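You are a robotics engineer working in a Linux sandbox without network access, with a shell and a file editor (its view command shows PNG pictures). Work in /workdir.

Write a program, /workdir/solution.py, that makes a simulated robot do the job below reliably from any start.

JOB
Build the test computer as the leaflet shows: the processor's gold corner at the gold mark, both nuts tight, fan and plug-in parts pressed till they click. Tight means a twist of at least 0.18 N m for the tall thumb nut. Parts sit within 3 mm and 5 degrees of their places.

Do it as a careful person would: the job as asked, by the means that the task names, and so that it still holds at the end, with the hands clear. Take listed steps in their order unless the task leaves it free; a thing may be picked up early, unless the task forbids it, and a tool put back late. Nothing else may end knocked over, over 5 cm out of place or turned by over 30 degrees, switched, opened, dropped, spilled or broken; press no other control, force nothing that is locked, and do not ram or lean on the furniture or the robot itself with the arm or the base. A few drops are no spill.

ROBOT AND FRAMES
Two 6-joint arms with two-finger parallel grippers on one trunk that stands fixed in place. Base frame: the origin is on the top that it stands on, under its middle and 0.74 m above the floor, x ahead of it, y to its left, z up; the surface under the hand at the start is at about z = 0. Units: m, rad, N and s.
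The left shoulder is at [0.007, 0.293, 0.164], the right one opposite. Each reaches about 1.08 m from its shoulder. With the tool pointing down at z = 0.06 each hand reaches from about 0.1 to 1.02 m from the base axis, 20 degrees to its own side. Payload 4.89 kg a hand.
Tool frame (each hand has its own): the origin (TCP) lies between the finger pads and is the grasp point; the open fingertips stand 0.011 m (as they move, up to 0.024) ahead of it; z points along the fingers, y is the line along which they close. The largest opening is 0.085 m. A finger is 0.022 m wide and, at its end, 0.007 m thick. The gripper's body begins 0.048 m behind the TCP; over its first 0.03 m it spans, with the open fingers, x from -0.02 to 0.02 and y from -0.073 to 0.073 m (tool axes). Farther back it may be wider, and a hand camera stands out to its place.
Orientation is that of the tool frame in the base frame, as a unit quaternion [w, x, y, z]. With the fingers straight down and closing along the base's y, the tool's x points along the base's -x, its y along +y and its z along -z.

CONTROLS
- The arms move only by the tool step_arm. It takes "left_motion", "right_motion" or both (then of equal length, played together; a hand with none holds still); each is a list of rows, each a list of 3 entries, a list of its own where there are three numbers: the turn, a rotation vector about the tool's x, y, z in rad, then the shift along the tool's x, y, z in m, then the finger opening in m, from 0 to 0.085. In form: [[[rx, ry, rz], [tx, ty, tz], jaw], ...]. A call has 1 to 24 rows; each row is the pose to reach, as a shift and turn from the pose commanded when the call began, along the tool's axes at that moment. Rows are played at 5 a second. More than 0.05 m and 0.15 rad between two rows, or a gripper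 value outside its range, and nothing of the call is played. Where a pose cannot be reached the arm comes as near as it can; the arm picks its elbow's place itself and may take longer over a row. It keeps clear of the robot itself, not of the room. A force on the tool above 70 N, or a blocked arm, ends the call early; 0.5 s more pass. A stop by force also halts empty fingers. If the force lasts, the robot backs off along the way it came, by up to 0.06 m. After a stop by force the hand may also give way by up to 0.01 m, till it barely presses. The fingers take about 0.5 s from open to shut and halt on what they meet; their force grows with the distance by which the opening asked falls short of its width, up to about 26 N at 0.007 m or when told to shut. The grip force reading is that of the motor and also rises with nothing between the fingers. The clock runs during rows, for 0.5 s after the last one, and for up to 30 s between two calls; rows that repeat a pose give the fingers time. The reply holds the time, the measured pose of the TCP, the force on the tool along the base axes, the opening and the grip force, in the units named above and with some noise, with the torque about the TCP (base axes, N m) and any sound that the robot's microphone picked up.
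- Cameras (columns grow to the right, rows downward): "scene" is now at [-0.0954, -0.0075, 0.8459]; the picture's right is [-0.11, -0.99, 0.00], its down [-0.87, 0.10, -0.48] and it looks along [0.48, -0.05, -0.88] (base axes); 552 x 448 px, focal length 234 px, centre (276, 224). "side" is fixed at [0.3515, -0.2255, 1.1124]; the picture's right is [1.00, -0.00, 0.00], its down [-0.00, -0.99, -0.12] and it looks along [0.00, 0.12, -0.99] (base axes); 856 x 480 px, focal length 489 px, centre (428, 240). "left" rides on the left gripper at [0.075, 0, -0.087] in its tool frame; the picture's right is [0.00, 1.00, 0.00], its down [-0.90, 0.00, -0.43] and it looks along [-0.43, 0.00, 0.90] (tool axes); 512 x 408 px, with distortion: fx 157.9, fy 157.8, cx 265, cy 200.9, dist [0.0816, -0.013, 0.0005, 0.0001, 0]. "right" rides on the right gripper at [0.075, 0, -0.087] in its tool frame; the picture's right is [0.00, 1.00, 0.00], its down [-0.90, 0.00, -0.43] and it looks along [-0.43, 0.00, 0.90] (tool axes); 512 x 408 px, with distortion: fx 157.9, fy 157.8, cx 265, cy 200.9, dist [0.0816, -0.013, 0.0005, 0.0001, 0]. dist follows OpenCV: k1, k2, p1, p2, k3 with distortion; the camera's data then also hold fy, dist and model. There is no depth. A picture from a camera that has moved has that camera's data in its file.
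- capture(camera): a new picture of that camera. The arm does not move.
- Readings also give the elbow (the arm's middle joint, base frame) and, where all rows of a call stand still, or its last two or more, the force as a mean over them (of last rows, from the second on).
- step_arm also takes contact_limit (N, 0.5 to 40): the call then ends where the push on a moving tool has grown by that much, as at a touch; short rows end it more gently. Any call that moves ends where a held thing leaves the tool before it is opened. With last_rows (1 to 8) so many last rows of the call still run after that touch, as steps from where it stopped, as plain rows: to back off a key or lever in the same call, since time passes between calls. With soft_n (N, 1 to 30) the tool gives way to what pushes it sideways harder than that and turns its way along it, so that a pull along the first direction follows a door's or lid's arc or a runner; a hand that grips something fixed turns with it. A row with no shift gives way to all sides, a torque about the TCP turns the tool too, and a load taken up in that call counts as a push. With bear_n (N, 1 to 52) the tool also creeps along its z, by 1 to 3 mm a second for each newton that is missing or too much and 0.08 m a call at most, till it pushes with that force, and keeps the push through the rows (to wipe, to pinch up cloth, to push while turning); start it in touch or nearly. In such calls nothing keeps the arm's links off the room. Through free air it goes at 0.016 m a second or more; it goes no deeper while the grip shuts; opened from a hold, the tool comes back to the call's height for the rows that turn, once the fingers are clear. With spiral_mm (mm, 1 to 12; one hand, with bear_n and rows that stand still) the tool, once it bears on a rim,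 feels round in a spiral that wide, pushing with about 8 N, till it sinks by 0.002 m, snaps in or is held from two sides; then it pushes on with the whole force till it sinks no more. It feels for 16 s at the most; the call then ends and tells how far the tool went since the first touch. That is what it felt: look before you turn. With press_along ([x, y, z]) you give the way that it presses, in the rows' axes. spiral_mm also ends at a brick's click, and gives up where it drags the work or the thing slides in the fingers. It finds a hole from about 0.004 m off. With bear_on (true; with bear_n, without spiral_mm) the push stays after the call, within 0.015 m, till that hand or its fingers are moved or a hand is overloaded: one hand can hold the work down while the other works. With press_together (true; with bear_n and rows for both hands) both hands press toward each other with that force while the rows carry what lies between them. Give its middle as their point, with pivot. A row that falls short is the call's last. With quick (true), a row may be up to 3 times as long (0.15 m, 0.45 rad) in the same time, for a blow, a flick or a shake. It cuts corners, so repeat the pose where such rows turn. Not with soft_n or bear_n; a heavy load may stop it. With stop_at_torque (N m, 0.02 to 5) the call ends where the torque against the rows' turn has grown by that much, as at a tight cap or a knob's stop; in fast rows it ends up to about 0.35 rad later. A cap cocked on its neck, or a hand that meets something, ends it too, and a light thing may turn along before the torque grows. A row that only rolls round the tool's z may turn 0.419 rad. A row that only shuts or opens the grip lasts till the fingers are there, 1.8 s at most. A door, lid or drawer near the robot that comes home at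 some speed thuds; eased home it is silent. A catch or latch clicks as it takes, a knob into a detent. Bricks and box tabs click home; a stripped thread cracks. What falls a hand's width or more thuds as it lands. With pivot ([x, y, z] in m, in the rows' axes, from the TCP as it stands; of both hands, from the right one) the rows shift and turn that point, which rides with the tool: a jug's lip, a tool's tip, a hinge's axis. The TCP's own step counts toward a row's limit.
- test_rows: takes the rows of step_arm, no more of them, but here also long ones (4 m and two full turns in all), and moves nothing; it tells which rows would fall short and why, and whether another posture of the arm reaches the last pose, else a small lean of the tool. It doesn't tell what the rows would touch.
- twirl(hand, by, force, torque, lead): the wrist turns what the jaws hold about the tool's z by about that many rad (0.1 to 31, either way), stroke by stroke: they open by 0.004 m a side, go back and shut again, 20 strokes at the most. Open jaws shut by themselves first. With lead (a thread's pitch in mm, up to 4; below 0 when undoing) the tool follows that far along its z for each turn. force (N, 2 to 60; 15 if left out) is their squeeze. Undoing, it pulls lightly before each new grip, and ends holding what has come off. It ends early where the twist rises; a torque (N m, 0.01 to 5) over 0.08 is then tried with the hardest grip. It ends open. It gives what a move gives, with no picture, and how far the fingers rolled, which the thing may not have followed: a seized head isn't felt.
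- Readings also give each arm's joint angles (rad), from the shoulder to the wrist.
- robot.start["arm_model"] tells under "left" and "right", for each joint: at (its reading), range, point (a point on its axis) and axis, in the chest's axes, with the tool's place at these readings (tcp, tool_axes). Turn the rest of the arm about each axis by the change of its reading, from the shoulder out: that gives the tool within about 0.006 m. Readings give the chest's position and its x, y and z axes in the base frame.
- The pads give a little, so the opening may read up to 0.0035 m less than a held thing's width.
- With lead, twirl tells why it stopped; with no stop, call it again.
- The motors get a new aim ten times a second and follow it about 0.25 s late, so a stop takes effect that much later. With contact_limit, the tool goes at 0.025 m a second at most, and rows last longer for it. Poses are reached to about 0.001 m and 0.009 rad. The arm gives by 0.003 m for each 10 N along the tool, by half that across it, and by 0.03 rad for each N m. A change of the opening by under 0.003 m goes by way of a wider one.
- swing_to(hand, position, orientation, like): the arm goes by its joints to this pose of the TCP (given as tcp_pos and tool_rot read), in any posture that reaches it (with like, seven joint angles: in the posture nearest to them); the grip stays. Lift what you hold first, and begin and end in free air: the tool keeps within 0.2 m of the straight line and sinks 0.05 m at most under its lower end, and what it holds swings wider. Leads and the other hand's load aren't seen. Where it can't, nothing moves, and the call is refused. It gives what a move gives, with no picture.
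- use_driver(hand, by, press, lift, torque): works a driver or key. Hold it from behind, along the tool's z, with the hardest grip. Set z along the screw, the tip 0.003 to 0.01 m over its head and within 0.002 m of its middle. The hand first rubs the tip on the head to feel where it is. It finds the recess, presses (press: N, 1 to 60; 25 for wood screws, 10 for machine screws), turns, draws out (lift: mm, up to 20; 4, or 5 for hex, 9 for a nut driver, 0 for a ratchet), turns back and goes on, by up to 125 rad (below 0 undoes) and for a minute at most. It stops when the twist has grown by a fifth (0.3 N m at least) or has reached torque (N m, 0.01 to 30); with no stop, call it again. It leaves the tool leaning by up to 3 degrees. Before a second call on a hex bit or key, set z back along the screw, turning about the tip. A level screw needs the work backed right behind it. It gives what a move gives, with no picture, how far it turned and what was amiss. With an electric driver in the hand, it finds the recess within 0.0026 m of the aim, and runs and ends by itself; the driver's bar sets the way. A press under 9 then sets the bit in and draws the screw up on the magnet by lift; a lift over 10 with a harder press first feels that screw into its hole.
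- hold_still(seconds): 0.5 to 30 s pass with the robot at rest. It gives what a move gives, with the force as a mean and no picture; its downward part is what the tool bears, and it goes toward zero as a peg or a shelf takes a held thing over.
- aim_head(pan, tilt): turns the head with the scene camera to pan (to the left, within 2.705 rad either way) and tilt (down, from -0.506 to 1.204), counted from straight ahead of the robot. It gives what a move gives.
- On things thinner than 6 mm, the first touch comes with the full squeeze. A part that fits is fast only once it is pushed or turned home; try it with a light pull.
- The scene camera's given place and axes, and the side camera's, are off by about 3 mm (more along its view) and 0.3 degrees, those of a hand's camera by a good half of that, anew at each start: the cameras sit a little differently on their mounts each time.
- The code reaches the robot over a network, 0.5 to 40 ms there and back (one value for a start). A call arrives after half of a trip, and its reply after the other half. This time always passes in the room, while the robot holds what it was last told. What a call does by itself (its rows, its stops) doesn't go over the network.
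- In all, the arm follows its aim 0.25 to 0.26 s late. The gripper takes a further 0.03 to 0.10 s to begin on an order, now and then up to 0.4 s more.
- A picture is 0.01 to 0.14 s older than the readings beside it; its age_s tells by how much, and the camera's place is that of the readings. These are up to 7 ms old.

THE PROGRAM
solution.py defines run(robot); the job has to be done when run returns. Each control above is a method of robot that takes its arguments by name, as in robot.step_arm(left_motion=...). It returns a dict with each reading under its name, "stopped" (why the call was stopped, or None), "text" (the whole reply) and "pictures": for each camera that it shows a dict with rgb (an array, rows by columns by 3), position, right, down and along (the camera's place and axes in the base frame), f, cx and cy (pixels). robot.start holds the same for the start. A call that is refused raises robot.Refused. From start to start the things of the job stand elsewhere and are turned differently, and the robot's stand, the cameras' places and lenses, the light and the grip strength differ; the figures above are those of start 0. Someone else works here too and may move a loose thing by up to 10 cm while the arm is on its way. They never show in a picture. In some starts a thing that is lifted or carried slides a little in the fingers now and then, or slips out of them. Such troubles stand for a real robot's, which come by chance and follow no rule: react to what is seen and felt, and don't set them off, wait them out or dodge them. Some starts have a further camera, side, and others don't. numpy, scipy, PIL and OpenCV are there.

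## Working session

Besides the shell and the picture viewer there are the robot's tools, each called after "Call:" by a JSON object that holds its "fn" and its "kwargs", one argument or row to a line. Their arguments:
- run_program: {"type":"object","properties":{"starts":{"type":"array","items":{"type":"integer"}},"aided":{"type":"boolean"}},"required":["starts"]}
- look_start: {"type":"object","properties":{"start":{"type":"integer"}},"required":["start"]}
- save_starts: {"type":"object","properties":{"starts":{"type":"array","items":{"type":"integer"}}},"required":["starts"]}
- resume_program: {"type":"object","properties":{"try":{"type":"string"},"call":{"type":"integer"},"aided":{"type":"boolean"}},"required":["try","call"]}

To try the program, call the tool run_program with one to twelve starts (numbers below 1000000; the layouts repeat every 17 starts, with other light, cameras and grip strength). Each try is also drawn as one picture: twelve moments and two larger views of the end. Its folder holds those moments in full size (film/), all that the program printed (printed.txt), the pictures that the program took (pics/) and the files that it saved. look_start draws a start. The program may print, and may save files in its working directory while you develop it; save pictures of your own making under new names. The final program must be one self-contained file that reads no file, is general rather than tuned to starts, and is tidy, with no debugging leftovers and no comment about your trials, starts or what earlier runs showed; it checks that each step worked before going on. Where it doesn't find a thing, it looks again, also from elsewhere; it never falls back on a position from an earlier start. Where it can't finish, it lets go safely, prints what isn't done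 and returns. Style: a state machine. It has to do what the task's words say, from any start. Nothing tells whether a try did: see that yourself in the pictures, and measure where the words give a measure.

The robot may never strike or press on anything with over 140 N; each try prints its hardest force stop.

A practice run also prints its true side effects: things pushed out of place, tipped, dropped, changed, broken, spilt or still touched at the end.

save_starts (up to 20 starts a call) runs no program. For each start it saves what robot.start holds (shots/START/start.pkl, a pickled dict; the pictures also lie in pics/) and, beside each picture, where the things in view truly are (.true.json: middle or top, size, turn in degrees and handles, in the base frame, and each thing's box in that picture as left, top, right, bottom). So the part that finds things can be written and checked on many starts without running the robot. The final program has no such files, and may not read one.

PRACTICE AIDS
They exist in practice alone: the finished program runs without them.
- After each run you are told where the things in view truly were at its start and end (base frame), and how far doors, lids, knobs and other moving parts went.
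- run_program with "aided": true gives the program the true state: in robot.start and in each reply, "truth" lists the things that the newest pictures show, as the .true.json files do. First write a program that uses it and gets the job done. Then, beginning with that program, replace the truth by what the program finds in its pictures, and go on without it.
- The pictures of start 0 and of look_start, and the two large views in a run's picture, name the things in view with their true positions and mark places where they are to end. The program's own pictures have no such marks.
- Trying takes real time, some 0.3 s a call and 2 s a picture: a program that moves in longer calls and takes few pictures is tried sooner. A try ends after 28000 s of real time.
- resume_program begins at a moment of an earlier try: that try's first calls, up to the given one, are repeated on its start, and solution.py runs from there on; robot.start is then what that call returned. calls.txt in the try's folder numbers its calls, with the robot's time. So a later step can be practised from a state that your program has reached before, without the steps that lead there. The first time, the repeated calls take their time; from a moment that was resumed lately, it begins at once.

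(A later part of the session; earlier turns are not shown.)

```bash
cd /workdir && cat src/h_plan.py
```

```text
# ----------------------------------------------------------------------------
# What stands where, and the ways round it
# ----------------------------------------------------------------------------

MAINBOARD, KIT, LEAFLET, PINS = mainboard_shape(), kit_shape(), leaflet_shape(), pins_shape()
LOOSE_LAYER = block((-200, 900), (-900, 900), (0, 50))


class Trouble(Exception):
    """A step has not worked."""


class Bench:
    """What is known about the things on the bench."""

    def __init__(self):
        self.kit = self.board = self.leaflet = None
        self.parts = parts_list()

    def fixed(self):
        boxes = MAST
        if self.kit is not None:
            boxes += (BENCH + KIT.boxes).at(self.kit) + MAINBOARD.boxes.at(self.board)
        if self.leaflet is not None:
            boxes += (LEAFLET.boxes.at(LEAN) + block((70, 195), around(0, 420), (0, 120))).at(self.leaflet)
        return boxes

    def ground(self):
        """What nothing can sink into."""
        return (BENCH[:1] + KIT.boxes[:1]).at(self.kit) + MAINBOARD.boxes[:1].at(self.board)

    def things(self, *without):
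        """All that is known to stand about."""
        return self.fixed() + total(part.boxes for part in self.parts if part.pose is not None and part not in without)

    def move_board(self, board):
        for part in self.parts:
            if part.fitted:
                part.pose = board @ inverse(self.board) @ part.pose
        self.board = board

    def stowed(self, part, pose):
        """Whether a part at this pose is in its holder."""
        return part.holder is not None and max(apart(pose, self.kit @ part.holder)) < 6

    def places(self):
        places = carry(self.kit, grid_of((0, 0), 290, 550))
        return places[places[:, 0] > 20]

    def slots_near(self, part):
        """Poses in its holder or its socket that a part may have fallen into."""
        slots = [self.kit @ part.holder] if part.holder is not None else []
        slots += [raised(self.seats(part)[0], 5)] * (part.design.fastening == CLICKED)
        return [slot for slot in slots if norm(carry(slot, part.design.middle) - part.middle) < 60]

    def seats(self, part):
        return [self.board @ part.seat @ spin for spin in part.design.turns]

    def seat_near(self, part, pose):
        return min(self.seats(part), key=lambda seat: apart(seat, pose)[1])

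    def astray(self, part):
        """How far the top of a part is beside its place, and how far above or below it."""
        way = carry(part.pose, part.design.crown) - carry(self.seat_near(part, part.pose), part.design.crown)
        return norm(way[:, :2]).max(), max(way[:, 2].max(), -way[:, 2].min() - 1.2 * (part.design.fastening == CLICKED))

    def sits_right(self, part):
        """Whether a part is at its place. One that can be pressed is first held to a finer measure than is needed."""
        beside, above = self.astray(part)
        spare = max(0, 1.2 - 0.6 * part.thumbings) if part.design.fastening == CLICKED else 0
        return beside < part.design.leeway - spare and above < 2.8 - spare


def clearance(hand, joints, gripper, obstacles):
    """How near the arm, with the gripper's boxes, comes to the obstacles or to its own foot."""
    links = hand.arm.links(joints)
    gripper = gripper.at(hand.arm.forward(joints))
    return min((links[2:] + gripper).gap(obstacles), (links[7:] + gripper).gap(links[:3]) - 10)


def explore(first, last, passable):
    """Stops on a way between two postures, found by chance steps from both ends; or None."""
    trees = [[first]], [[last]]
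    for attempt in range(700):
        mine, theirs = trees[attempt % 2], trees[1 - attempt % 2]
        path = mine[int(len(mine) * np.sqrt(CHANCE.random()))]
        step = path[-1] + CHANCE.normal(size=6) * CHANCE.uniform(0.05, 0.4) * (1, 0.7, 1, 1.3, 1, 1)
        if passable(path[-1], step):
            mine.append(path + [step])
            nearest = min(theirs, key=lambda other: norm(other[-1] - step))
            if passable(step, nearest[-1]):
                stops, short = (mine[-1] + nearest[::-1])[::-1 if attempt % 2 else 1], [first]
                while len(stops) > 1:
                    stops = stops[next((k for k in range(len(stops) - 1, 1, -1) if passable(stops[0], stops[k])), 1):]
                    short.append(stops[0])
                return short
    return None


def route(hand, goal, things, opening=None, inventive=True):
    """Rows that take the hand to a pose without touching anything, if possible up, across and down; or None."""
    arm = hand.arm
    first, last = arm.solve(hand.aim, hand.joints), arm.solve(goal)
    if last is None:
        return None
    first = hand.joints if first is None else first
    gripper = hand.gripper() + (Boxes() if opening is None else hand.gripper(opening))
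    near = things + hand.other.body()
    ends = [(obstacles, [clearance(hand, joints, gripper, obstacles) for joints in (first, last)]) for obstacles in (near, LOOSE_LAYER)]

    def free(joints):
        """The hand may be close to things only near the ends of its way."""
        away = norm(arm.forward(joints)[:3, 3] - [hand.aim[:3, 3], goal[:3, 3]])
        return all(clearance(hand, joints, gripper, obstacles) > min(13, *(np.array(rooms) - 2 + slope * np.maximum(away - slack, 0)))
                   for (obstacles, rooms), slack, slope in zip(ends, (45, 15), (0.15, 0.4)))

    def passable(start, end):
        return arm.allows(end) and all(map(free, arm.swing(start, end, 18)[::-1]))

    for height in (0, 110, 150, 200, 260, 330):
        top, over = (raised(pose, max(0, height - pose[2, 3])) for pose in (hand.aim, goal))
        rise, sink = arm.line(first, top), arm.line(last, over)
        if rise and sink and passable(rise[-1], sink[-1]) and all(map(free, rise + sink)):
            across = arm.swing(rise[-1], sink[-1])
            path = rise[1:] + rise[1:][-1:] + across + sink[:0:-1] + [last] * (len(sink) > 1)
            return [arm.forward(joints) for joints in path[:-1]] + [goal]
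    stops = explore(first, last, passable) if inventive else None
    return stops and [arm.forward(joints) for start, end in zip(stops, stops[1:]) for joints in arm.swing(start, end, 30) + [end]][:-1] + [goal]


def overhead(point, yaw, forward=0.0, sideways=0.0):
    """The tool pointing down, with its camera above the given point, or that far behind or beside it."""
    return shift(*point) @ turn(Z, yaw) @ shift(75 - forward, sideways, 0) @ DOWN


def viewpoints(hand, bench, part):
    """Two nearby poses from which the hand's camera sees a part well, from its two long sides."""
    point, top = part.middle, part.top
    things, gripper = bench.things() + hand.other.home_body, hand.gripper(WIDE)
    screens = things[things.distances(np.array([point]))[0] > 12]
    best, best_cost = None, np.inf
    for yaw, lift, forward, offset in itertools.product(range(0, 360, 30), (45, 70, 100), (25, -15), (0, -45, 45)):
        cost = 0.5 * lift + 0.3 * abs(offset) + 0.15 * abs(forward - 25)
        poses = [overhead((*point[:2], top + lift), yaw, forward, offset + side) for side in (-60, 60)]
        cost += 0.06 * apart(poses[0], hand.aim)[1] + 0.25 * abs(poses[0][:3, 1] @ part.pose[:3, :3]) @ part.design.size
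        if cost > best_cost or any(screens.crossed(np.array([point]), (pose @ hand.mount)[:3, 3]).any() for pose in poses):
            continue
        if all(gripper.at(pose).gap(things) > 14 for pose in poses):
            joints = [hand.arm.solve(pose) for pose in poses]
            if all(one is not None and clearance(hand, one, gripper, things) > 14 for one in joints):
                if abs(joints[0][5] - joints[1][5]) < 1.5:
                    best, best_cost = poses, cost
    return best and sorted(best, key=lambda pose: apart(pose, hand.aim)[0])


def watchpoints(hand, bench, moves, dips, distances):
    """Poses from which a hand with shut fingers sees the other one's load from the side; the best first.

    moves: where the other hand is going to be meanwhile.
    """
    holder, things = hand.other, bench.things()
    point, size = holder.load[:3, 3], holder.part.design.size
    near = things + total(holder.gripper().at(pose) + holder.arm.links(holder.joints).at(shift(*(pose - holder.tool)[:3, 3]))
                          for pose in [holder.tool] + moves)
    screens = things + (knuckles(holder.opening) + PALM + CAMERA_BODY).at(holder.tool)
    own = unit(point - (holder.tool @ holder.mount)[:3, 3])
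    options = []
    for bearing, dip, distance in itertools.product(range(0, 360, 15), dips, distances):
        camera = shift(*point) @ turn(Z, bearing) @ turn(Y, 90 + dip) @ shift(0, 0, -distance)
        sight = camera[:3, 2]
        if not screens.crossed(np.array([point]), camera[:3, 3]).any():
            broadside = abs(sight @ holder.load[:3, :3]) @ unit(1 / size)
            cost = distance / 30 + dip / 40 + 4 * abs(sight @ own) - 2 * broadside + 1.5 * hand.sign * sight[1]
            for roll, askance in itertools.product(range(0, 360, 45), (15, 32)):
                pose = camera @ turn(Z, roll) @ turn(X, -askance) @ inverse(MOUNT)
                options.append((cost + askance / 40 + 0.008 * apart(pose, hand.aim)[1], pose))
    for _, pose in sorted(options, key=lambda option: option[0]):
        gripper = hand_boxes(0).at(pose)
        on_own_side = hand.sign * (carry(pose, -200 * Z) - carry(holder.tool, -200 * Z))[1] > 60
        if on_own_side and gripper.gap(LOOSE_LAYER) > 6 and gripper.gap(near) > 14:
            joints = hand.arm.solve(pose)
            if joints is not None and clearance(hand, joints, hand_boxes(0), near) > 14:
                yield pose


class Reach:
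    """A grip that a hand can take, or leave, on a part at a pose."""

    def __init__(self, hand, grip, pose, opening, cost):
        self.hand, self.grip, self.opening, self.cost = hand, grip, opening, cost
        self.pose, self.tool = pose, pose @ grip.pose


def swept(opening, width):
    """The room that the gripper needs to come in, shut and go."""
    return hand_boxes(opening) + hand_boxes(opening).at(shift(0, 0, -22)) + hand_boxes(width)[:6]


def fits_part(design, grip, opening):
    body = design.shape.boxes.at(inverse(grip.pose))
    rest = body[design.shape.boxes.distances(np.array([grip.core]))[0] > 0]
    return swept(opening, round(grip.width + 1.5, 1)).gap(rest) > 0.2 and hand_boxes(grip.width)[6:].gap(body) > 1.5


def opening_for(design, grip, pose, things):
    """The cost and the size of the best opening that there is room for round a grip; or None."""
    tool = pose @ grip.pose
    near, options = things.near(tool[:3, 3], 220), []
    for spare in (16, 10, 6, 3.5):
        opening = min(WIDE, grip.width + spare)
        room = swept(opening, grip.width).at(tool).gap(near, far=5.0)
        if room > -1.8 if grip.taken else room > 0.3 and fits_part(design, grip, opening):
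            options.append((4 / (max(room, 0) + 0.7) + 12 / (opening - grip.width) - 10 * min(room, 0), opening))
    return min(options, default=None)


def reach_for(hand, design, grip, pose, things, known):
    """The Reach for a grip; None if it can't be had."""
    tool = pose @ grip.pose
    slant = np.degrees(np.arccos(np.clip(-tool[2, 2], -1, 1)))
    if slant > 56 + 8 * grip.taken:
        return None
    key = (id(grip), id(pose))
    if key not in known:
        known[key] = opening_for(design, grip, pose, things)
    if known[key] is None:
        return None
    cost, opening = known[key]
    joints = hand.arm.solve(tool)
    if joints is None or hand.arm.solve(raised(tool, 50), joints) is None or hand.arm.solve(tool @ shift(0, 0, -45)) is None:
        return None
    links = hand.arm.links(joints)
    front = links[7:] + hand_boxes(opening).at(tool)
    if min(links[2:].gap(things), front.gap(links[:3]) - 10, (links + front).gap(hand.other.home_body) - 15) < 10 - 5 * grip.taken:
        return None
    cost += 0.05 * slant + 0.004 * abs(tool[1, 3] - 250 * hand.sign) + 0.1 * abs(joints[5])
    return Reach(hand, grip, pose, opening, cost)


def reaches(hands, design, grips, poses, things, wanted):
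    """The cheapest ways to hold a part at one of the poses."""
    found, known = [], {}
    for grip in grips:
        if len(found) >= wanted and grip.cost > sorted(way.grip.cost + way.cost for way in found)[wanted - 1] - 1.5:
            break
        ways = (reach_for(hand, design, grip, pose, things, known) for hand in hands for pose in poses)
        found += [way for way in ways if way]
    return sorted(found, key=lambda way: way.grip.cost + way.cost)


def plan_direct(hands, bench, part, pose, grips):
    """The best pair of a Reach at the part and a Reach at its seat with one and the same grip, or None."""
    things, seats, known = bench.things(part), bench.seats(part), {}
    best, best_cost = None, np.inf
    for grip in grips:
        if grip.cost + 3 > best_cost:
            break
        if (seats[0] @ grip.pose)[2, 2] > -0.55:
            continue
        for hand in hands:
            pick = reach_for(hand, part.design, grip, pose, things, known)
            for seat in seats if pick and grip.cost + pick.cost + 1.5 < best_cost else []:
                put = reach_for(hand, part.design, grip, seat, things, known)
                if put and grip.cost + pick.cost + put.cost < best_cost:
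                    best, best_cost = (pick, put), grip.cost + pick.cost + put.cost
    return best, best_cost


def clear_spots(hand, bench):
    """Poses in which a hand can leave its load to rest with nothing else near; the handiest first."""
    design, things = hand.part.design, bench.things()
    floor, places = Floor(things), carry(bench.kit, grid_of((20, 200 * hand.sign), 240, 330))[::7]
    offsets = spread(-1, 1, 0.15) * max(design.size) / 2
    for margin, (rest, yaw) in itertools.product((1 + 70 / max(design.size), 1 + 25 / max(design.size)), resting_ways(hand)):
        heights = np.array([floor.under(places[:, 0] + x, places[:, 1] + y) for x in margin * offsets for y in margin * offsets])
        level = (np.ptp(heights, axis=0) < 1) & (heights[0] < 10)
        nearest = sorted(places[level] + heights[0, level, None] * Z, key=lambda place: norm(place - (420, 200 * hand.sign, 0)))
        pose = turn(Z, yaw) @ rest
        low = design.shape.boxes.at(pose).bounds()[0][:, 2].min()
        for place in nearest[:60:12]:
            spot = shift(*place - carry(pose, design.middle) * (1, 1, 0) - low * Z) @ pose
            tool = spot @ inverse(hand.carried)
            joints = hand.arm.solve(tool)
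            if joints is not None and hand.gripper().at(tool).gap(things) > -2:
                if clearance(hand, joints, hand.gripper().at(shift(0, 0, -20)), things + hand.other.home_body) > 8:
                    yield spot
                    break


def drags(bench, part):
    """Level steps by which a part can be drawn, those that leave it most room first."""
    boxes, things = part.boxes.at(shift(0, 0, 3)), bench.things(part)
    things = things[things.bounds()[1][:, 2] > boxes.bounds()[0][:, 2].min()]
    steps = [carry(turn(Z, bearing), (length, 0, 0)) for bearing in range(0, 360, 30) for length in (15, 30, 50)]
    rooms = [[boxes.at(shift(*share * step)).gap(things) for share in (0, 0.3, 0.6, 1)] for step in steps]
    merits = [room[-1] + 3 * min(0, min(room[1:]) - min(room[0], 0)) + CHANCE.uniform(0, 4) for room in rooms]
    return [steps[k] for k in np.argsort(merits)[::-1]]


def resting_ways(hand):
    """The ways that the load may rest, with the tool at least partly above it, each turned several ways.

    If there is none, the load is tilted and will settle when it is let go.
    """
    def pointing(rest):
        return (rest @ inverse(hand.carried))[:3, 2]

    design = hand.part.design
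    spins = [turn(Z, angle) for angle in range(0, 360, 15)] if design.rolls else design.turns
    rests = [min((rest @ spin for spin in spins), key=lambda rest: pointing(rest)[2]) for rest in design.rests + [UPRIGHT]]
    best = min(rests, key=lambda rest: pointing(rest)[2])
    tilted = turn(unit(np.cross(Z, pointing(best))), np.degrees(np.arccos(np.clip(-pointing(best)[2], -1, 1))) - 45) @ best
    return itertools.product([rest for rest in rests if pointing(rest)[2] < -0.5] or [tilted], (0, 90, 180, 270, 45, 135, 225, 315))


def hands_clear(design, giver, taker, opening):
    """How much room the two grippers leave each other when both are on a part."""
    held = swept(min(WIDE, giver.width + 8), giver.width).at(giver.pose)
    return held.gap(swept(opening, taker.width).at(taker.pose), far=6.0)


def meeting(bench, giver, give, taker, take):
    """A pose in free air at which both hands can hold the part."""
    things = bench.things() + LOOSE_LAYER
    one, two = give.pose[:3, 2], take.pose[:3, 2]
    across = unit(one - two)
    down = unit(one + two) if norm(one + two) > 0.3 else give.pose[:3, 0]
    local = axes_from(-down, -giver.sign * across)
    centre = (give.pose[:3, 3] + take.pose[:3, 3]) / 2
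    usual = itertools.product((330, 400), (170, 240), (0, -25, 25, 180), (0, -25, 25), [0])
    face_to_face = itertools.product((400,), (310,), (0, 90, 180, 270), (-40, 40), (0, -15, 15))
    best, best_cost = None, np.inf
    for x, z, pitch, yaw, roll in usual if one @ two > -0.8 else face_to_face:
        pose = shift(x, 0, z) @ turn(Z, yaw) @ turn(X, roll) @ turn(Y, pitch) @ inverse(frame(local, centre))
        joints = [hand.arm.solve(pose @ grip.pose) for hand, grip in ((giver, give), (taker, take))]
        if joints[0] is None or joints[1] is None:
            continue
        cost = sum(abs(own[4] - np.pi / 2) + 0.3 * abs(own[3] - 2.1) for own in joints) + 0.002 * z
        if cost < best_cost:
            back = [hand.arm.solve(pose @ grip.pose @ shift(0, 0, -70), own) for hand, grip, own in zip((giver, taker), (give, take), joints)]
            cases = [(hand, own, hand.other.arm.links(joints[1 - k])) for k, hand in enumerate((giver, taker)) for own in (joints[k], back[k])]
            if all(own is not None and clearance(hand, own, hand_boxes(WIDE), things + other) > 15 for hand, own, other in cases):
                best, best_cost = pose, cost
    return best


def plan_handover(picks, bench, part):
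    """A Reach at the part, a Reach at its seat for the other hand, and a pose to pass it on; or None."""
    design, things = part.design, bench.things(part)
    upright = [grip for grip in design.grips if grip.pose[2, 2] < -0.99]
    hands = {pick.hand.other for pick in picks}
    puts = reaches(hands, design, upright, bench.seats(part), things, 150)
    pairs = sorted(((pick.grip.cost + pick.cost + put.grip.cost + put.cost, pick, put) for pick in picks for put in puts
                    if put.hand is not pick.hand and pick.grip.pose[:3, 2] @ put.grip.pose[:3, 2] < 0.4), key=lambda pair: pair[0])
    usable, rooms = [], {}
    for cost, pick, put in pairs:
        if usable and cost > min(usable, key=lambda pair: pair[0])[0] + 1:
            break
        key = (id(pick.grip), id(put.grip))
        if key not in rooms:
            rooms[key] = hands_clear(design, pick.grip, put.grip, min(WIDE, put.grip.width + 10))
        if rooms[key] > 1.5:
            usable.append((cost + 8 / rooms[key], pick, put))
    for cost, pick, put in sorted(usable, key=lambda pair: pair[0])[:12]:
        pose = meeting(bench, pick.hand, pick.grip, put.hand, put.grip)
        if pose is not None:
            return (pick, put, pose), cost
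    return None, np.inf
```

```bash
cd /workdir && cat src/i_cell.py
```

```text
# ----------------------------------------------------------------------------
# Moving and looking
# ----------------------------------------------------------------------------

FLAT = np.array([1, 1, 0.01, 0.01, 0.01, 0.3])
CREDIBLE = 0.7


class Cell:
    """The robot at its bench: it goes about safely and keeps its knowledge of the bench up to date."""

    def __init__(self, robot):
        self.rig, self.bench = Rig(robot), Bench()
        self.hands = self.rig.hands
        self.first_views = []

    def follow(self, hand, rows, opening=None):
        if opening is not None:
            hand.jaw = opening
        if hand.play(rows) or max(apart(hand.tool, rows[-1])) > 12 or hand.aim is not rows[-1] and hand.move(rows[-1]):
            raise Trouble(f"the {hand.side} hand was stopped on its way")

    def go(self, hand, goal, opening=None):
        rows = route(hand, goal, self.bench.things(), opening)
        if rows is None:
            raise Trouble(f"no free way for the {hand.side} hand")
        self.follow(hand, rows, opening)

    def park(self, hand):
        if max(apart(hand.aim, hand.home)) > 5:
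            self.go(hand, hand.home)

    def look_from(self, hand, poses):
        self.park(hand.other)
        views = []
        for pose in poses:
            rows = route(hand, pose, self.bench.things(), WIDE)
            if rows:
                self.follow(hand, rows, WIDE)
                views.append(hand.look())
        return views

    def free(self, hand, pose):
        joints = hand.arm.solve(pose)
        return joints is not None and clearance(hand, joints, hand.gripper(WIDE), self.bench.things() + hand.other.home_body) > 15

    def nearer_hands(self, point):
        return sorted(self.hands, key=lambda hand: -hand.sign * point[1])

    # The bench as a whole

    def find_mainboard(self):
        """Find the mainboard and the leaflet from high up. Returns the views."""
        poses = [shift(x, y, 0) @ turn(Z, yaw) for x in range(150, 500, 8) for y in range(-240, 241, 8) for yaw in range(-24, 25, 6)]
        for x, y, z in ((300, 190, 300), (380, 190, 340), (300, 300, 380)):
            for hand in sorted(self.hands, key=lambda hand: -abs(hand.aim[1, 3])):
                above = raised(hand.aim, max(0, z - hand.aim[2, 3]))
                self.follow(hand, straight(hand.aim, above) + straight(above, shift(x, y * hand.sign, z) @ DOWN))
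            views = [hand.look() for hand in self.hands]
            for view in views:
                view.hand.white = view.grey()
            merit, board = best_of(MAINBOARD, poses, views)
            if merit > 0.5:
                self.bench.kit = self.bench.board = fit(MAINBOARD, board, views, 5 * FLAT, (5, 3, 2, 1.5))[0]
                self.find_leaflet(views)
                return views
        raise Trouble("the mainboard is not to be seen")

    def find_leaflet(self, views):
        poses = [self.bench.kit @ shift(x, y, 0) @ turn(Z, yaw) @ LEAN
                 for x in range(170, 350, 6) for y in range(-180, 181, 6) for yaw in range(-12, 13, 3)]
        _, pose = best_of(LEAFLET, poses, views)
        self.bench.leaflet = fit(LEAFLET, pose, views, 5 * FLAT, (5, 3, 2), pivot=pose @ inverse(LEAN))[0] @ inverse(LEAN)

    def overview_poses(self, hand, ahead=(110, -50)):
        """A zigzag over the hand's half of the bench, from the middle outward."""
        poses = []
        for k, y in enumerate(range(50, 500, 100)):
            options = (overhead(carry(self.bench.kit, (ahead[(k + (hand.sign < 0)) % 2] + extra, y * hand.sign, 170)), yaw * hand.sign)
                       for yaw in (-90, 0) for extra in (0, 40, 80, -40, 120))
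            poses += itertools.islice((pose for pose in options if self.free(hand, pose)), 1)
        return poses

    def board_poses(self, hand):
        """Views of the mainboard from three sides."""
        return [overhead(carry(self.bench.board, (x, y * hand.sign, 105)), yaw * hand.sign, 15)
                for x, y, yaw in ((0, -45, 80), (-20, 0, 0), (0, 45, -90))]

    def calibrate(self, close_views, other_views):
        """Find at once where the mainboard lies and how the cameras sit on the hands. Returns how well that agrees."""
        own = [fit(MAINBOARD, self.bench.board, [view], (3, 3, 3, 0.3, 0.3, 0.7), (6, 4, 2, 1.5))[0] for view in close_views]
        board = nudged(self.bench.board, np.mean([difference(pose, self.bench.board) for pose in own], 0) * (1, 1, 0, 0, 0, 1))

        def mount_at(numbers, hand):
            return hand.mount @ twist(numbers[6:12] if hand.sign > 0 else numbers[12:])

        def local_pose(numbers, view, _):
            return inverse(view.tool @ mount_at(numbers, view.hand)) @ board @ twist(numbers[:6])

        sightings = [(view, MAINBOARD) for view in close_views + other_views]
        slack = np.r_[0.8 * FLAT, [2, 2, 2.5, 0.2, 0.2, 0.2] * 2]
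        numbers, agreement = max((adjust(sightings, local_pose, slack, (6, 4, 3, 2, 1.5)) for _ in range(2)), key=lambda pair: pair[1])
        self.bench.kit = self.bench.board = board @ twist(numbers[:6])
        for hand in self.hands:
            hand.mount = mount_at(numbers, hand)
        return agreement

    def guesses(self, part, views, places, last=None, wariness=0.05, moved=False, demand=0.0):
        """Where the part may lie, the likeliest first.

        last: its last known pose; wariness: what is taken off where it does not rest as it did then, or as is usual;
        moved: what the first views showed already is not it; demand: decoys that were less credible are passed over.
        """
        design = part.design
        usual = 0 if last is None else np.argmin(design.leanings(last))

        def cost(poses, blur):
            middles = middles_of(design.shape, poses)
            costs = wariness * (np.argmin(design.leanings(poses), 1) != usual)
            if last is not None:
                costs += np.clip(norm((middles - carry(last, design.middle))[:, :2]) / 600 - 0.17, 0, 0.15)
            if moved and part.origin is not None:
                away = norm(middles - part.origin) > 35
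                costs[away] += 0.9 * np.maximum(likeness(design.shape, poses[away], self.first_views, blur, 20), 0)
            return costs

        feet = total(rod(hand.arm.points[0] * (1, 1, 0), hand.arm.points[0], 85) for hand in self.hands)
        others = total(other.boxes for other in self.bench.parts if other is not part and other.pose is not None)
        found, taken = [], [middle for middle, credibility in part.decoys if credibility < demand]
        for merit, pose in search(design, views, self.bench.things(part) + feet, places, usual, cost):
            middle = carry(pose, design.middle)
            if merit > 0.3 and others.distances(middle[None]).min(initial=9) > 3 and all(norm(middle - one) > 12 for one in taken):
                found.append(pose)
                taken.append(middle)
        return found

    def take_stock(self, views):
        """Find all parts: in their holders, or lying about."""
        bench, self.first_views = self.bench, views
        for part in bench.parts:
            part.pose = None if part.holder is None else bench.kit @ part.holder
        for part in sorted(bench.parts, key=lambda part: -part.design.size.prod()):
            if part.pose is None:
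                covered = MAINBOARD.boxes[:1].at(bench.board) + total(one.boxes for one in bench.parts
                                                                       if one.pose is not None and one.holder is None)
                places = bench.places()
                places = places[Floor(covered).under(places[:, 0], places[:, 1]) == 0]
                part.pose = next(iter(self.guesses(part, views, places, wariness=0.25)), None)
            part.origin = None if part.pose is None else part.middle

    def look_over_bench(self, ahead):
        return [view for hand in self.hands for view in self.look_from(hand, self.overview_poses(hand, ahead))]

    def look_round(self, point):
        """Views of what lies within a hand's breadth of a point."""
        hand = self.nearer_hands(point)[0]
        poses = []
        for x, y in ((-55, -55), (55, -55), (55, 55), (-55, 55)):
            options = (overhead((point[0] + share * x, point[1] + share * y, height), yaw * hand.sign)
                       for share in (1, 0.3) for height in (130, 180) for yaw in (0, -90, 90, 180))
            poses += itertools.islice((pose for pose in options if self.free(hand, pose)), 1)
        return self.look_from(hand, poses)

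    # One part

    def close_views(self, part):
        for hand in self.nearer_hands(part.middle):
            poses = viewpoints(hand, self.bench, part)
            if poses:
                return self.look_from(hand, poses)
        return []

    def measure(self, part, pose, views):
        """The likeness and the exact pose of a part that lies about at the given pose."""
        design, shape = part.design, part.design.shape
        screens = self.bench.things(part).near(carry(pose, shape.middle), 120)
        spin = 0.01 if design is NUT else 4
        pose, agreement = fit(shape, pose, views, (2, 2, 2, 4, 4, spin), (3, 2, 1.5, 1.2), screens, pose @ shift(*shape.middle))
        level = levelled(design, pose)
        if apart(level, pose)[1] < 13:
            level, level_agreement = fit(shape, level, views, (2, 2, 2, 0.01, 0.01, 2), (2, 1.5, 1.2), screens)
            if level_agreement > agreement - (0.3 if self.bench.stowed(part, level) else 0.04):
                pose = level
        return likeness(shape, pose[None], views, screens=screens)[0], pose

    def measure_near(self, part, pose, views, others=()):
        """Like measure, for a part that may be some millimetres from the pose, or at one of the other poses."""
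        shape, floor = part.design.shape, Floor(self.bench.ground())
        climbed = climb(shape, [pose[None]], views, (2, 2, 3, 5, 5, 4))[0][1]
        found = [self.measure(part, rival, views) for rival in (pose, climbed, *others)]
        merits = [merit - 0.1 * np.clip(floor.sunk(shape, pose[None])[0] - 2.5, 0, 6) for merit, pose in found]
        best = np.argmax(merits) if max(merits) > merits[0] + 0.08 else 0
        return merits[best], found[best][1]

    def measure_seated(self, part, views):
        """The credibility and the pose of a part that should be in its seat. Once it has clicked it can only lean."""
        design, seat = part.design, self.bench.seat_near(part, part.pose)
        if part.fast and design.fastening == CLICKED:
            screens, foot = self.bench.things(part).near(seat[:3, 3], 150), frame(None, seat[:3, 3])
            leans = [turn(axis, angle) for axis, free in zip((Y, X), design.leans) if free for angle in (-6, 6)]
            slack = (0.5, 0.5, 0.6, *np.where(design.leans[1::-1], 3, 0.7), 0.5)
            found = [fit(design.shape, foot @ lean @ inverse(foot) @ seat, views, slack, (3, 2, 1.5, 1.2), screens, foot)
                     for lean in [SAME] + leans]
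            pose = max(found, key=lambda pair: pair[1] + 0.04 * (pair is found[0]))[0]
            merit = likeness(design.shape, pose[None], views, screens=screens)[0]
        else:
            merit, pose = self.measure_near(part, seat, views)
        return self.credibility(part, merit, pose, views), pose

    def credibility(self, part, merit, pose, views):
        """How surely the views show the part at a pose that has the given likeness; CREDIBLE will do."""
        design = part.design
        if self.bench.stowed(part, pose):
            return merit
        if apart(pose, self.bench.seat_near(part, pose))[0] < 7:  # there it stands out less, but little else looks like it
            return merit + (0.42 if design not in (PROCESSOR, RED_MEMORY, BLUE_MEMORY) else 0.28 if part.fast else 0.08)
        screens = self.bench.things(part).near(carry(pose, design.middle), 120)
        blank = design is DISK and max(legibility(design.shape, pose @ guise, views, screens) for guise in (SAME, *design.guises)) < 0
        unmoved = part.holder is None and part.origin is not None and norm(carry(pose, design.middle) - part.origin) < 10
        return (min(merit, 0.05 + 1.7 * sharpness(design.shape, pose, views, screens))
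                - toppling(design, pose) - 0.4 * blank + 0.15 * unmoved)

    def recognise(self, part, views):
        """Measure a part in close views of the place where it is thought to be. Returns how credible that is."""
        design, others = part.design, []
        if part.fast:
            credibility, pose = self.measure_seated(part, views)
            if credibility > CREDIBLE:
                part.pose = pose
                return credibility
        if not self.bench.stowed(part, part.pose):
            others = self.guesses(part, views, grid_of(part.middle, 20, 20), part.pose, 0.03)[:2] + self.bench.slots_near(part)
        merit, pose = self.measure_near(part, part.pose, views, others)
        for flip in design.flips if others else []:
            if design.leanings(pose @ flip).min() < 50:
                flipped = self.measure(part, pose @ flip, views)
                merit, pose = flipped if flipped[0] > merit + 0.04 else (merit, pose)
        guises = [pose] + [pose @ guise for guise in design.guises]
        if design is PROCESSOR:
            scores = [goldness(guise, views) for guise in guises]
        else:
            scores = [legibility(design.shape, guise, views, self.bench.things(part)) - 0.1 * (guise is not pose) for guise in guises]
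        best = guises[np.argmax(scores)]
        merit, part.pose = (merit, pose) if best is pose else self.measure(part, best, views)
        return self.credibility(part, merit, part.pose, views)

    def measure_neighbours(self, part, views):
        for other in self.bench.parts:
            if other is not part and other.pose is not None and other.holder is None and not other.fitted:
                if norm(other.middle - part.middle) < 70 + max(other.design.size) / 2:
                    merit, pose = self.measure(other, climb(other.design.shape, [other.pose[None]], views, (3, 3, 3, 6, 6, 6))[0][1], views)
                    if merit > 0.7:
                        other.pose = pose

    def measure_load(self, hand, views):
        """Find how the part sits in the fingers; the first view is the hand's own. Tells whether it is there."""
        design, tool = hand.part.design, views[0].tool
        pivot = tool @ shift(0, 0, tip_depth(hand.opening) - 4)
        known = tool @ hand.carried
        screens = self.bench.things().near(pivot[:3, 3], 200)

        def refined(start, rocking, handicap=0.0):
            found = fit(design.shape, start, views, (1.5, 0.4, 1.5, rocking, 3, 1), (4, 2, 1.5, 1.2), screens, pivot)
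            return found[1] - handicap, found[0]

        def slid(rocking):
            return climb(design.shape, [known[None]], views, (4, 0.2, 4, rocking, 8, 0.5),
                         pivot=carry(inverse(known), pivot[:3, 3]), axes=tool[:3, :3])[0][1]

        rocking = 0.25 if hand.grip.bite > 10 else 0.8
        rivals = [refined(known, rocking), refined(slid(0.5), rocking)]
        if design.leans.any():  # the pads may not have set it straight
            rivals += [refined(known, 5, 0.05), refined(slid(5), 5, 0.05)]
        agreement, pose = max(rivals, key=lambda pair: pair[0])
        spin = untwist(inverse(known) @ pose)[5] * design.rolls
        hand.carried = inverse(tool) @ pose @ turn(Z, -spin)
        return agreement > 0.3

    def measure_pins(self, hand):
        """Turn the buzzer before the other hand's camera, to see where its pins stand. Tells whether they are seen."""
        spins = np.array([turn(Z, angle) for angle in range(0, 180, 2)])
        poses = [hand.aim @ turn(Z, angle) for angle in range(0, 180, 30)]
        if not (self.watch(hand.other, poses, (0, 12), (100, 120, 145)) and self.measure_load(hand, [hand.look(), hand.other.look()])):
            return False
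        scores = np.zeros(len(spins))
        for pose in poses:
            hand.move(pose, wait=1)
            view = hand.other.look()
            seen = fit(BUZZER.shape, hand.load, [view], (2, 2, 2, 2, 2, 0.01), (4, 2, 1.5), pivot=hand.load @ shift(*BUZZER.middle))[0]
            scores += likeness(PINS, seen @ spins, [view])
        hand.carried = hand.carried @ spins[np.argmax(ndimage.gaussian_filter1d(scores, 3, mode="wrap"))]
        return True

    def measure_board(self, views):
        """The mainboard has a little play on the kitting board."""
        screens = total(part.boxes for part in self.bench.parts if part.pose is not None)
        screens += total(hand.part.design.shape.boxes.at(hand.load) for hand in self.hands if hand.part)
        board, agreement = fit(MAINBOARD, self.bench.board, views, FLAT, (2.5, 1.5, 1.2), screens)
        if agreement > 0.5:
            self.bench.move_board(board)

    def watch(self, hand, moves, dips=(25, 35, 45), distances=(135, 165, 200)):
        """Bring a hand to where it sees what the other one holds. Tells whether there is such a place."""
        if hand.jaw > 0:
            hand.set_jaw(0)
        for pose in itertools.islice(watchpoints(hand, self.bench, moves, dips, distances), 12):
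            rows = route(hand, pose, self.bench.things(), inventive=False)
            if rows:
                self.follow(hand, rows)
                return True
        return False
```

```bash
cd /workdir && sed -n 1,300p src/k_job.py
```

```text
# ----------------------------------------------------------------------------
# The job
# ----------------------------------------------------------------------------

NUT_TORQUE = 0.25  # N m
NUT_PITCH = 1.0
PATIENCE = 12      # troubles with one part before the job is given up
ROUNDS = 5         # searches of the whole bench for one part
SWAYS = (-1, -1, 0.7, 0.7, -1, -1, 0.7, 0.7, -0.3, -0.3)  # to work a part in that rubs in its slot
DITHER = [(0, 0), (0, 0), (0, 1.2), (0, -1.2), (1.2, 0), (-1.2, 0)]  # where to aim, try by try


class Job:
    """The state machine: each state is a method that returns the next state."""

    def __init__(self, robot):
        self.cell = Cell(robot)
        self.rig, self.bench = self.cell.rig, self.cell.bench
        self.part = self.hand = None  # the part whose turn it is, and the hand that deals with it
        self.reviews = 0
        self.begin_afresh()

    def begin_afresh(self):
        self.troubles = self.attempts = self.misses = self.rounds = 0
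        self.last_seen, self.guesses, self.views = None, [], []
        self.pick = self.put = self.meeting = None
        self.shunned = []
        self.watched = False
        self.rig.heard = ""

    def run(self):
        state = self.survey
        while state:
            try:
                state = state()
            except Exception as trouble:  # a Trouble, a refused call, or sums that have no answer
                print(f"{self.part.name if self.part else 'bench'}: {trouble}")
                self.troubles += 1
                if state in (self.give_up, self.finish):
                    break
                state = self.recover if self.troubles <= PATIENCE else self.give_up
        undone = [part.name for part in self.bench.parts if not part.fitted]
        print("Not done: " + ", ".join(undone) if undone else "The test computer is built.")

    # Finding

    def survey(self):
        cell = self.cell
        first = cell.find_mainboard()
        close, wide = [], []
        for hand in cell.hands:
            close += cell.look_from(hand, cell.board_poses(hand))
            wide += cell.look_from(hand, cell.overview_poses(hand))
        if len(close) < 4 or cell.calibrate(close, first + wide) < 0.55:
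            raise Trouble("the pictures of the mainboard do not agree")
        cell.take_stock(close + wide)
        return self.next_part

    def next_part(self):
        self.begin_afresh()
        self.part = next((part for part in self.bench.parts if not part.fitted), None)
        if self.part is None:
            return self.review
        return self.find if self.part.pose is None else self.inspect

    def demand(self):
        """How credible a sight of the part has to be: the longer it has been sought, the less."""
        return CREDIBLE - 0.08 * self.rounds

    def find(self):
        """Look for the part round where it was last, then over the whole bench."""
        part, cell = self.part, self.cell
        if not self.guesses and self.last_seen is not None:
            last, self.last_seen = self.last_seen, None
            point = carry(last, part.design.middle)
            self.guesses = cell.guesses(part, cell.look_round(point), grid_of(point, 180, 180), last, 0.08, True, self.demand())[:3]
        while not self.guesses:
            self.rounds += 1
            if self.rounds > ROUNDS:
                print(f"{part.name}: it is not to be seen")
                return self.give_up
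            views = cell.look_over_bench(((110, -50), (-50, 110), (200, -130))[self.rounds % 3])
            self.guesses = cell.guesses(part, views, self.bench.places(), moved=self.rounds % 3 != 2, demand=self.demand())[:3]
        part.pose = self.guesses.pop(0)
        return self.inspect

    def inspect(self):
        part = self.part
        expected, middle = part.pose, part.middle
        self.views = self.cell.close_views(part)
        credibility = self.cell.recognise(part, self.views) if self.views else 0
        if norm(part.middle - middle) > 12:
            part.doubt = 0.0
        if credibility - part.doubt < self.demand():
            if not part.decoys:
                self.last_seen = expected
            part.decoys += [(place, credibility - part.doubt) for place in (middle, part.middle)]
            part.pose, part.doubt = None, 0.0
            return self.find
        self.cell.measure_neighbours(part, self.views)
        return self.judge

    def judge(self):
        """A part that is in its seat already needs only what is still missing."""
        part, fastening = self.part, self.part.design.fastening
        beside, above = self.bench.astray(part)
        if self.bench.sits_right(part) and (self.listen() or fastening == LAID):
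            part.fitted = True
            return self.next_part
        self.attempts += 1
        if self.attempts > PATIENCE:
            return self.give_up
        if fastening == SCREWED and beside < 4 and above < part.design.entered:
            return self.screw
        if fastening == CLICKED and beside < (12 if part.fast else 7) and above < 7 and part.thumbings < 3:
            return self.thumb
        return self.plan

    # Taking

    def plan(self):
        part, hands = self.part, self.cell.hands
        grips = [grip for grip in part.design.grips
                 if all(max(apart(part.pose @ grip.pose, tool)) > 15 for tool in self.shunned)]
        direct, cost = plan_direct(hands, self.bench, part, part.pose, grips)
        self.pick, self.put, self.meeting = *(direct or (None, None)), None
        if cost > 18:
            picks = reaches(hands, part.design, grips, [part.pose], self.bench.things(part), 150)
            passed, passed_cost = plan_handover(picks, self.bench, part)
            if passed_cost + 3 < cost:
                self.pick, self.put, self.meeting = passed
            elif not direct and picks:
                self.pick = picks[0]
        if self.pick is None or len(self.shunned) > 2:
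            self.shunned = []
            return self.drag
        self.hand = self.pick.hand
        return self.approach

    def drag(self):
        """The part can't be taken where it lies: put the tips of the shut fingers on it and draw it clear."""
        part, steps = self.part, drags(self.bench, self.part)
        tip = shift(*part.middle[:2], part.top + 1) @ DOWN
        grips = [Grip(inverse(part.pose) @ tip @ turn(Z, yaw) @ turn(Y, slant) @ shift(0, 0, -tip_depth(0) - abs(slant) / 6), 0,
                      part.design.middle) for slant in (0, -25, 25) for yaw in range(0, 360, 45)]
        hand = self.come_above(grips, part.pose).hand
        hand.lift(part.middle[2] - part.top - 31, 4, contact_limit=3)
        things = self.bench.things(part)
        for step in steps:
            if hand.gripper().at(shift(*step) @ hand.aim).gap(things) > 1:
                hand.bear(4)
                hand.move(shift(*step) @ hand.aim, 4, contact_limit=8)
                part.pose = shift(*step) @ part.pose
                break
        hand.lift(50)
        hand.set_jaw(WIDE)
        return self.inspect

    def approach(self):
        """Come near, and see whether the part is still there."""
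        part, hand, cell, crown = self.part, self.hand, self.cell, self.part.design.crown
        cell.park(hand.other)
        self.shunned.append(self.pick.tool)
        cell.go(hand, self.pick.tool @ shift(0, 0, -45), self.pick.opening)
        view = hand.look()
        _, pose = cell.measure(part, part.pose, self.views + [view])
        moved = norm(carry(pose, crown) - carry(part.pose, crown)).max() > 3
        if moved or likeness(part.design.shape, pose[None], [view], screens=self.bench.things(part))[0] < 0.35:
            self.shunned.pop()
            part.doubt += 0.1
            hand.advance(-30)
            raise Trouble("it is no longer as it was")
        part.pose = pose
        return self.grasp

    def grasp(self):
        part, hand, grip = self.part, self.hand, self.pick.grip
        self.reach_in(hand, part.pose @ grip.pose)
        if grip.bite < 7 and fingers(grip.width).at(raised(hand.aim, -2.5)).gap(self.bench.things(part)) < 0:
            self.feel_ground(hand, grip)
        hand.set_jaw(0)
        if not hand.pinches(grip):
            part.doubt += 0.15 * (hand.opening < 1)
            hand.let_go(self.pick.opening)
            raise Trouble("the fingers did not close on it as they should")
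        pose, part.pose = part.pose, None
        hand.take(part, grip, pose)
        if hand.lift(30, contact_limit=25 if part.fast else 15) and hand.holding:
            hand.let_go(self.pick.opening)
            part.pose, part.doubt = pose, part.doubt + 0.15
            raise Trouble("it does not come free")
        part.fast, part.thumbings, part.doubt, part.decoys = False, 0, 0.0, []
        self.guesses, self.rounds = [], 0
        if hand.pinches(grip) or self.troubles < 2:  # one slip is not the grip's fault
            self.shunned.pop()
        self.check_hold()
        if self.put is None:
            return self.set_down
        return self.show if self.meeting is None else self.hand_over

    def reach_in(self, hand, goal):
        """Slide the open fingers round a part."""
        hand.settle(goal @ shift(0, 0, -26), fingertips(hand.opening), (0.65, 0.65, 1.0))
        if hand.advance(26, 8, wait=1, contact_limit=6) and apart(hand.tool, goal)[0] > 2.5:
            hand.advance(-45)
            raise Trouble("the fingers met something")

    def feel_ground(self, hand, grip):
        """Bring the fingers so low that they will just clear the ground when they shut, and reach farther."""
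        planned, growth = hand.aim, (tip_depth(grip.width) - tip_depth(hand.opening)) * -hand.aim[2, 2]
        if hand.lift(-growth - 5, 1, contact_limit=3):
            hand.move(raised(planned, hand.tool[2, 3] - planned[2, 3] + growth + 0.2), wait=1)
        else:
            hand.move(planned, wait=1)

    def check_hold(self):
        if not self.hand.pinches(self.hand.grip):
            raise Trouble("it has slipped in the fingers, or out of them")

    def hand_over(self):
        giver, taker, grip, cell = self.hand, self.hand.other, self.put.grip, self.cell
        cell.go(giver, self.meeting @ inverse(giver.carried))
        self.check_hold()
        opening = min(WIDE, grip.width + 10)
        cell.go(taker, giver.load @ grip.pose @ shift(0, 0, -60), opening)
        if not cell.measure_load(giver, [giver.look(), taker.look()]):
            raise Trouble("it is not seen in the fingers")
        if hands_clear(self.part.design, giver.present_grip(), grip, opening) < 0.5:
            raise Trouble("it has moved too far in the fingers to be passed on")
        self.reach_in(taker, giver.load @ grip.pose)
        taker.set_jaw(0)
        if not taker.pinches(grip):
            taker.let_go(opening)
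            raise Trouble("the other hand did not get hold of it")
        taker.take(self.part, grip, giver.load)
        self.hand = taker
        giver.let_go(giver.opening + 8, 60)
        self.check_hold()
        return self.show

    def show(self):
        """The buzzer rolls when it is taken, so its pins have to be found again."""
        hand, cell = self.hand, self.cell
        if self.part.design is not BUZZER:
            return self.carry_over
        cell.park(hand.other)
        cell.go(hand, shift(380, 30 * hand.sign, 220) @ turn(Z, 75) @ DOWN)
        self.check_hold()
        if not cell.measure_pins(hand):
            raise Trouble("its pins are not to be seen")
        return self.carry_over if self.choose_seat(self.bench.seats(self.part)) else self.regrip

    def choose_seat(self, seats):
        """Tells whether the hand can bring the part to one of the seats as it holds it now."""
        hand = self.hand
        ways = reaches([hand], self.part.design, [hand.present_grip()], seats, self.bench.things(), 1)
        if ways:
            self.put = ways[0]
        return bool(ways)

    def regrip(self):
        """The part sits so in the fingers that it can't be fitted: pass it to the other hand, or put it down."""
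        hand = self.hand
        passed, _ = plan_handover([Reach(hand, hand.present_grip(), hand.load, hand.opening, 0)], self.bench, self.part)
        if passed is None:
            return self.set_down
        _, self.put, self.meeting = passed
        self.cell.park(hand.other)
        return self.hand_over

    def set_down(self):
        """Put the part on a clear spot, to take it anew."""
        hand = self.hand
        self.cell.park(hand.other)
        spots = list(itertools.islice(clear_spots(hand, self.bench), 16))
        if not spots:
            raise Trouble("there is no clear spot for it")
        handy = (spot for spot in spots if plan_direct(self.cell.hands, self.bench, self.part, spot, self.part.design.grips)[0])
        self.cell.go(hand, raised(next(handy, spots[0]) @ inverse(hand.carried), 25))
        hand.lift(-40, 4, contact_limit=3)
        self.part.pose = hand.load
        hand.let_go(hand.opening + 10)
        return self.inspect

    # Fitting

    def seat(self):
        return self.bench.seat_near(self.part, self.put.pose)

    def height(self):
        """How far the held part is above its seat."""
        return self.hand.load[2, 3] - self.seat()[2, 3]

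    def carry_over(self):
        hand, lead = self.hand, self.part.design.lead
        self.cell.park(hand.other)
        above, droop = raised(self.seat() @ inverse(hand.carried), lead + 14), min(36, max(self.part.design.size) / 3)
        self.cell.go(hand, raised(above, droop))
```

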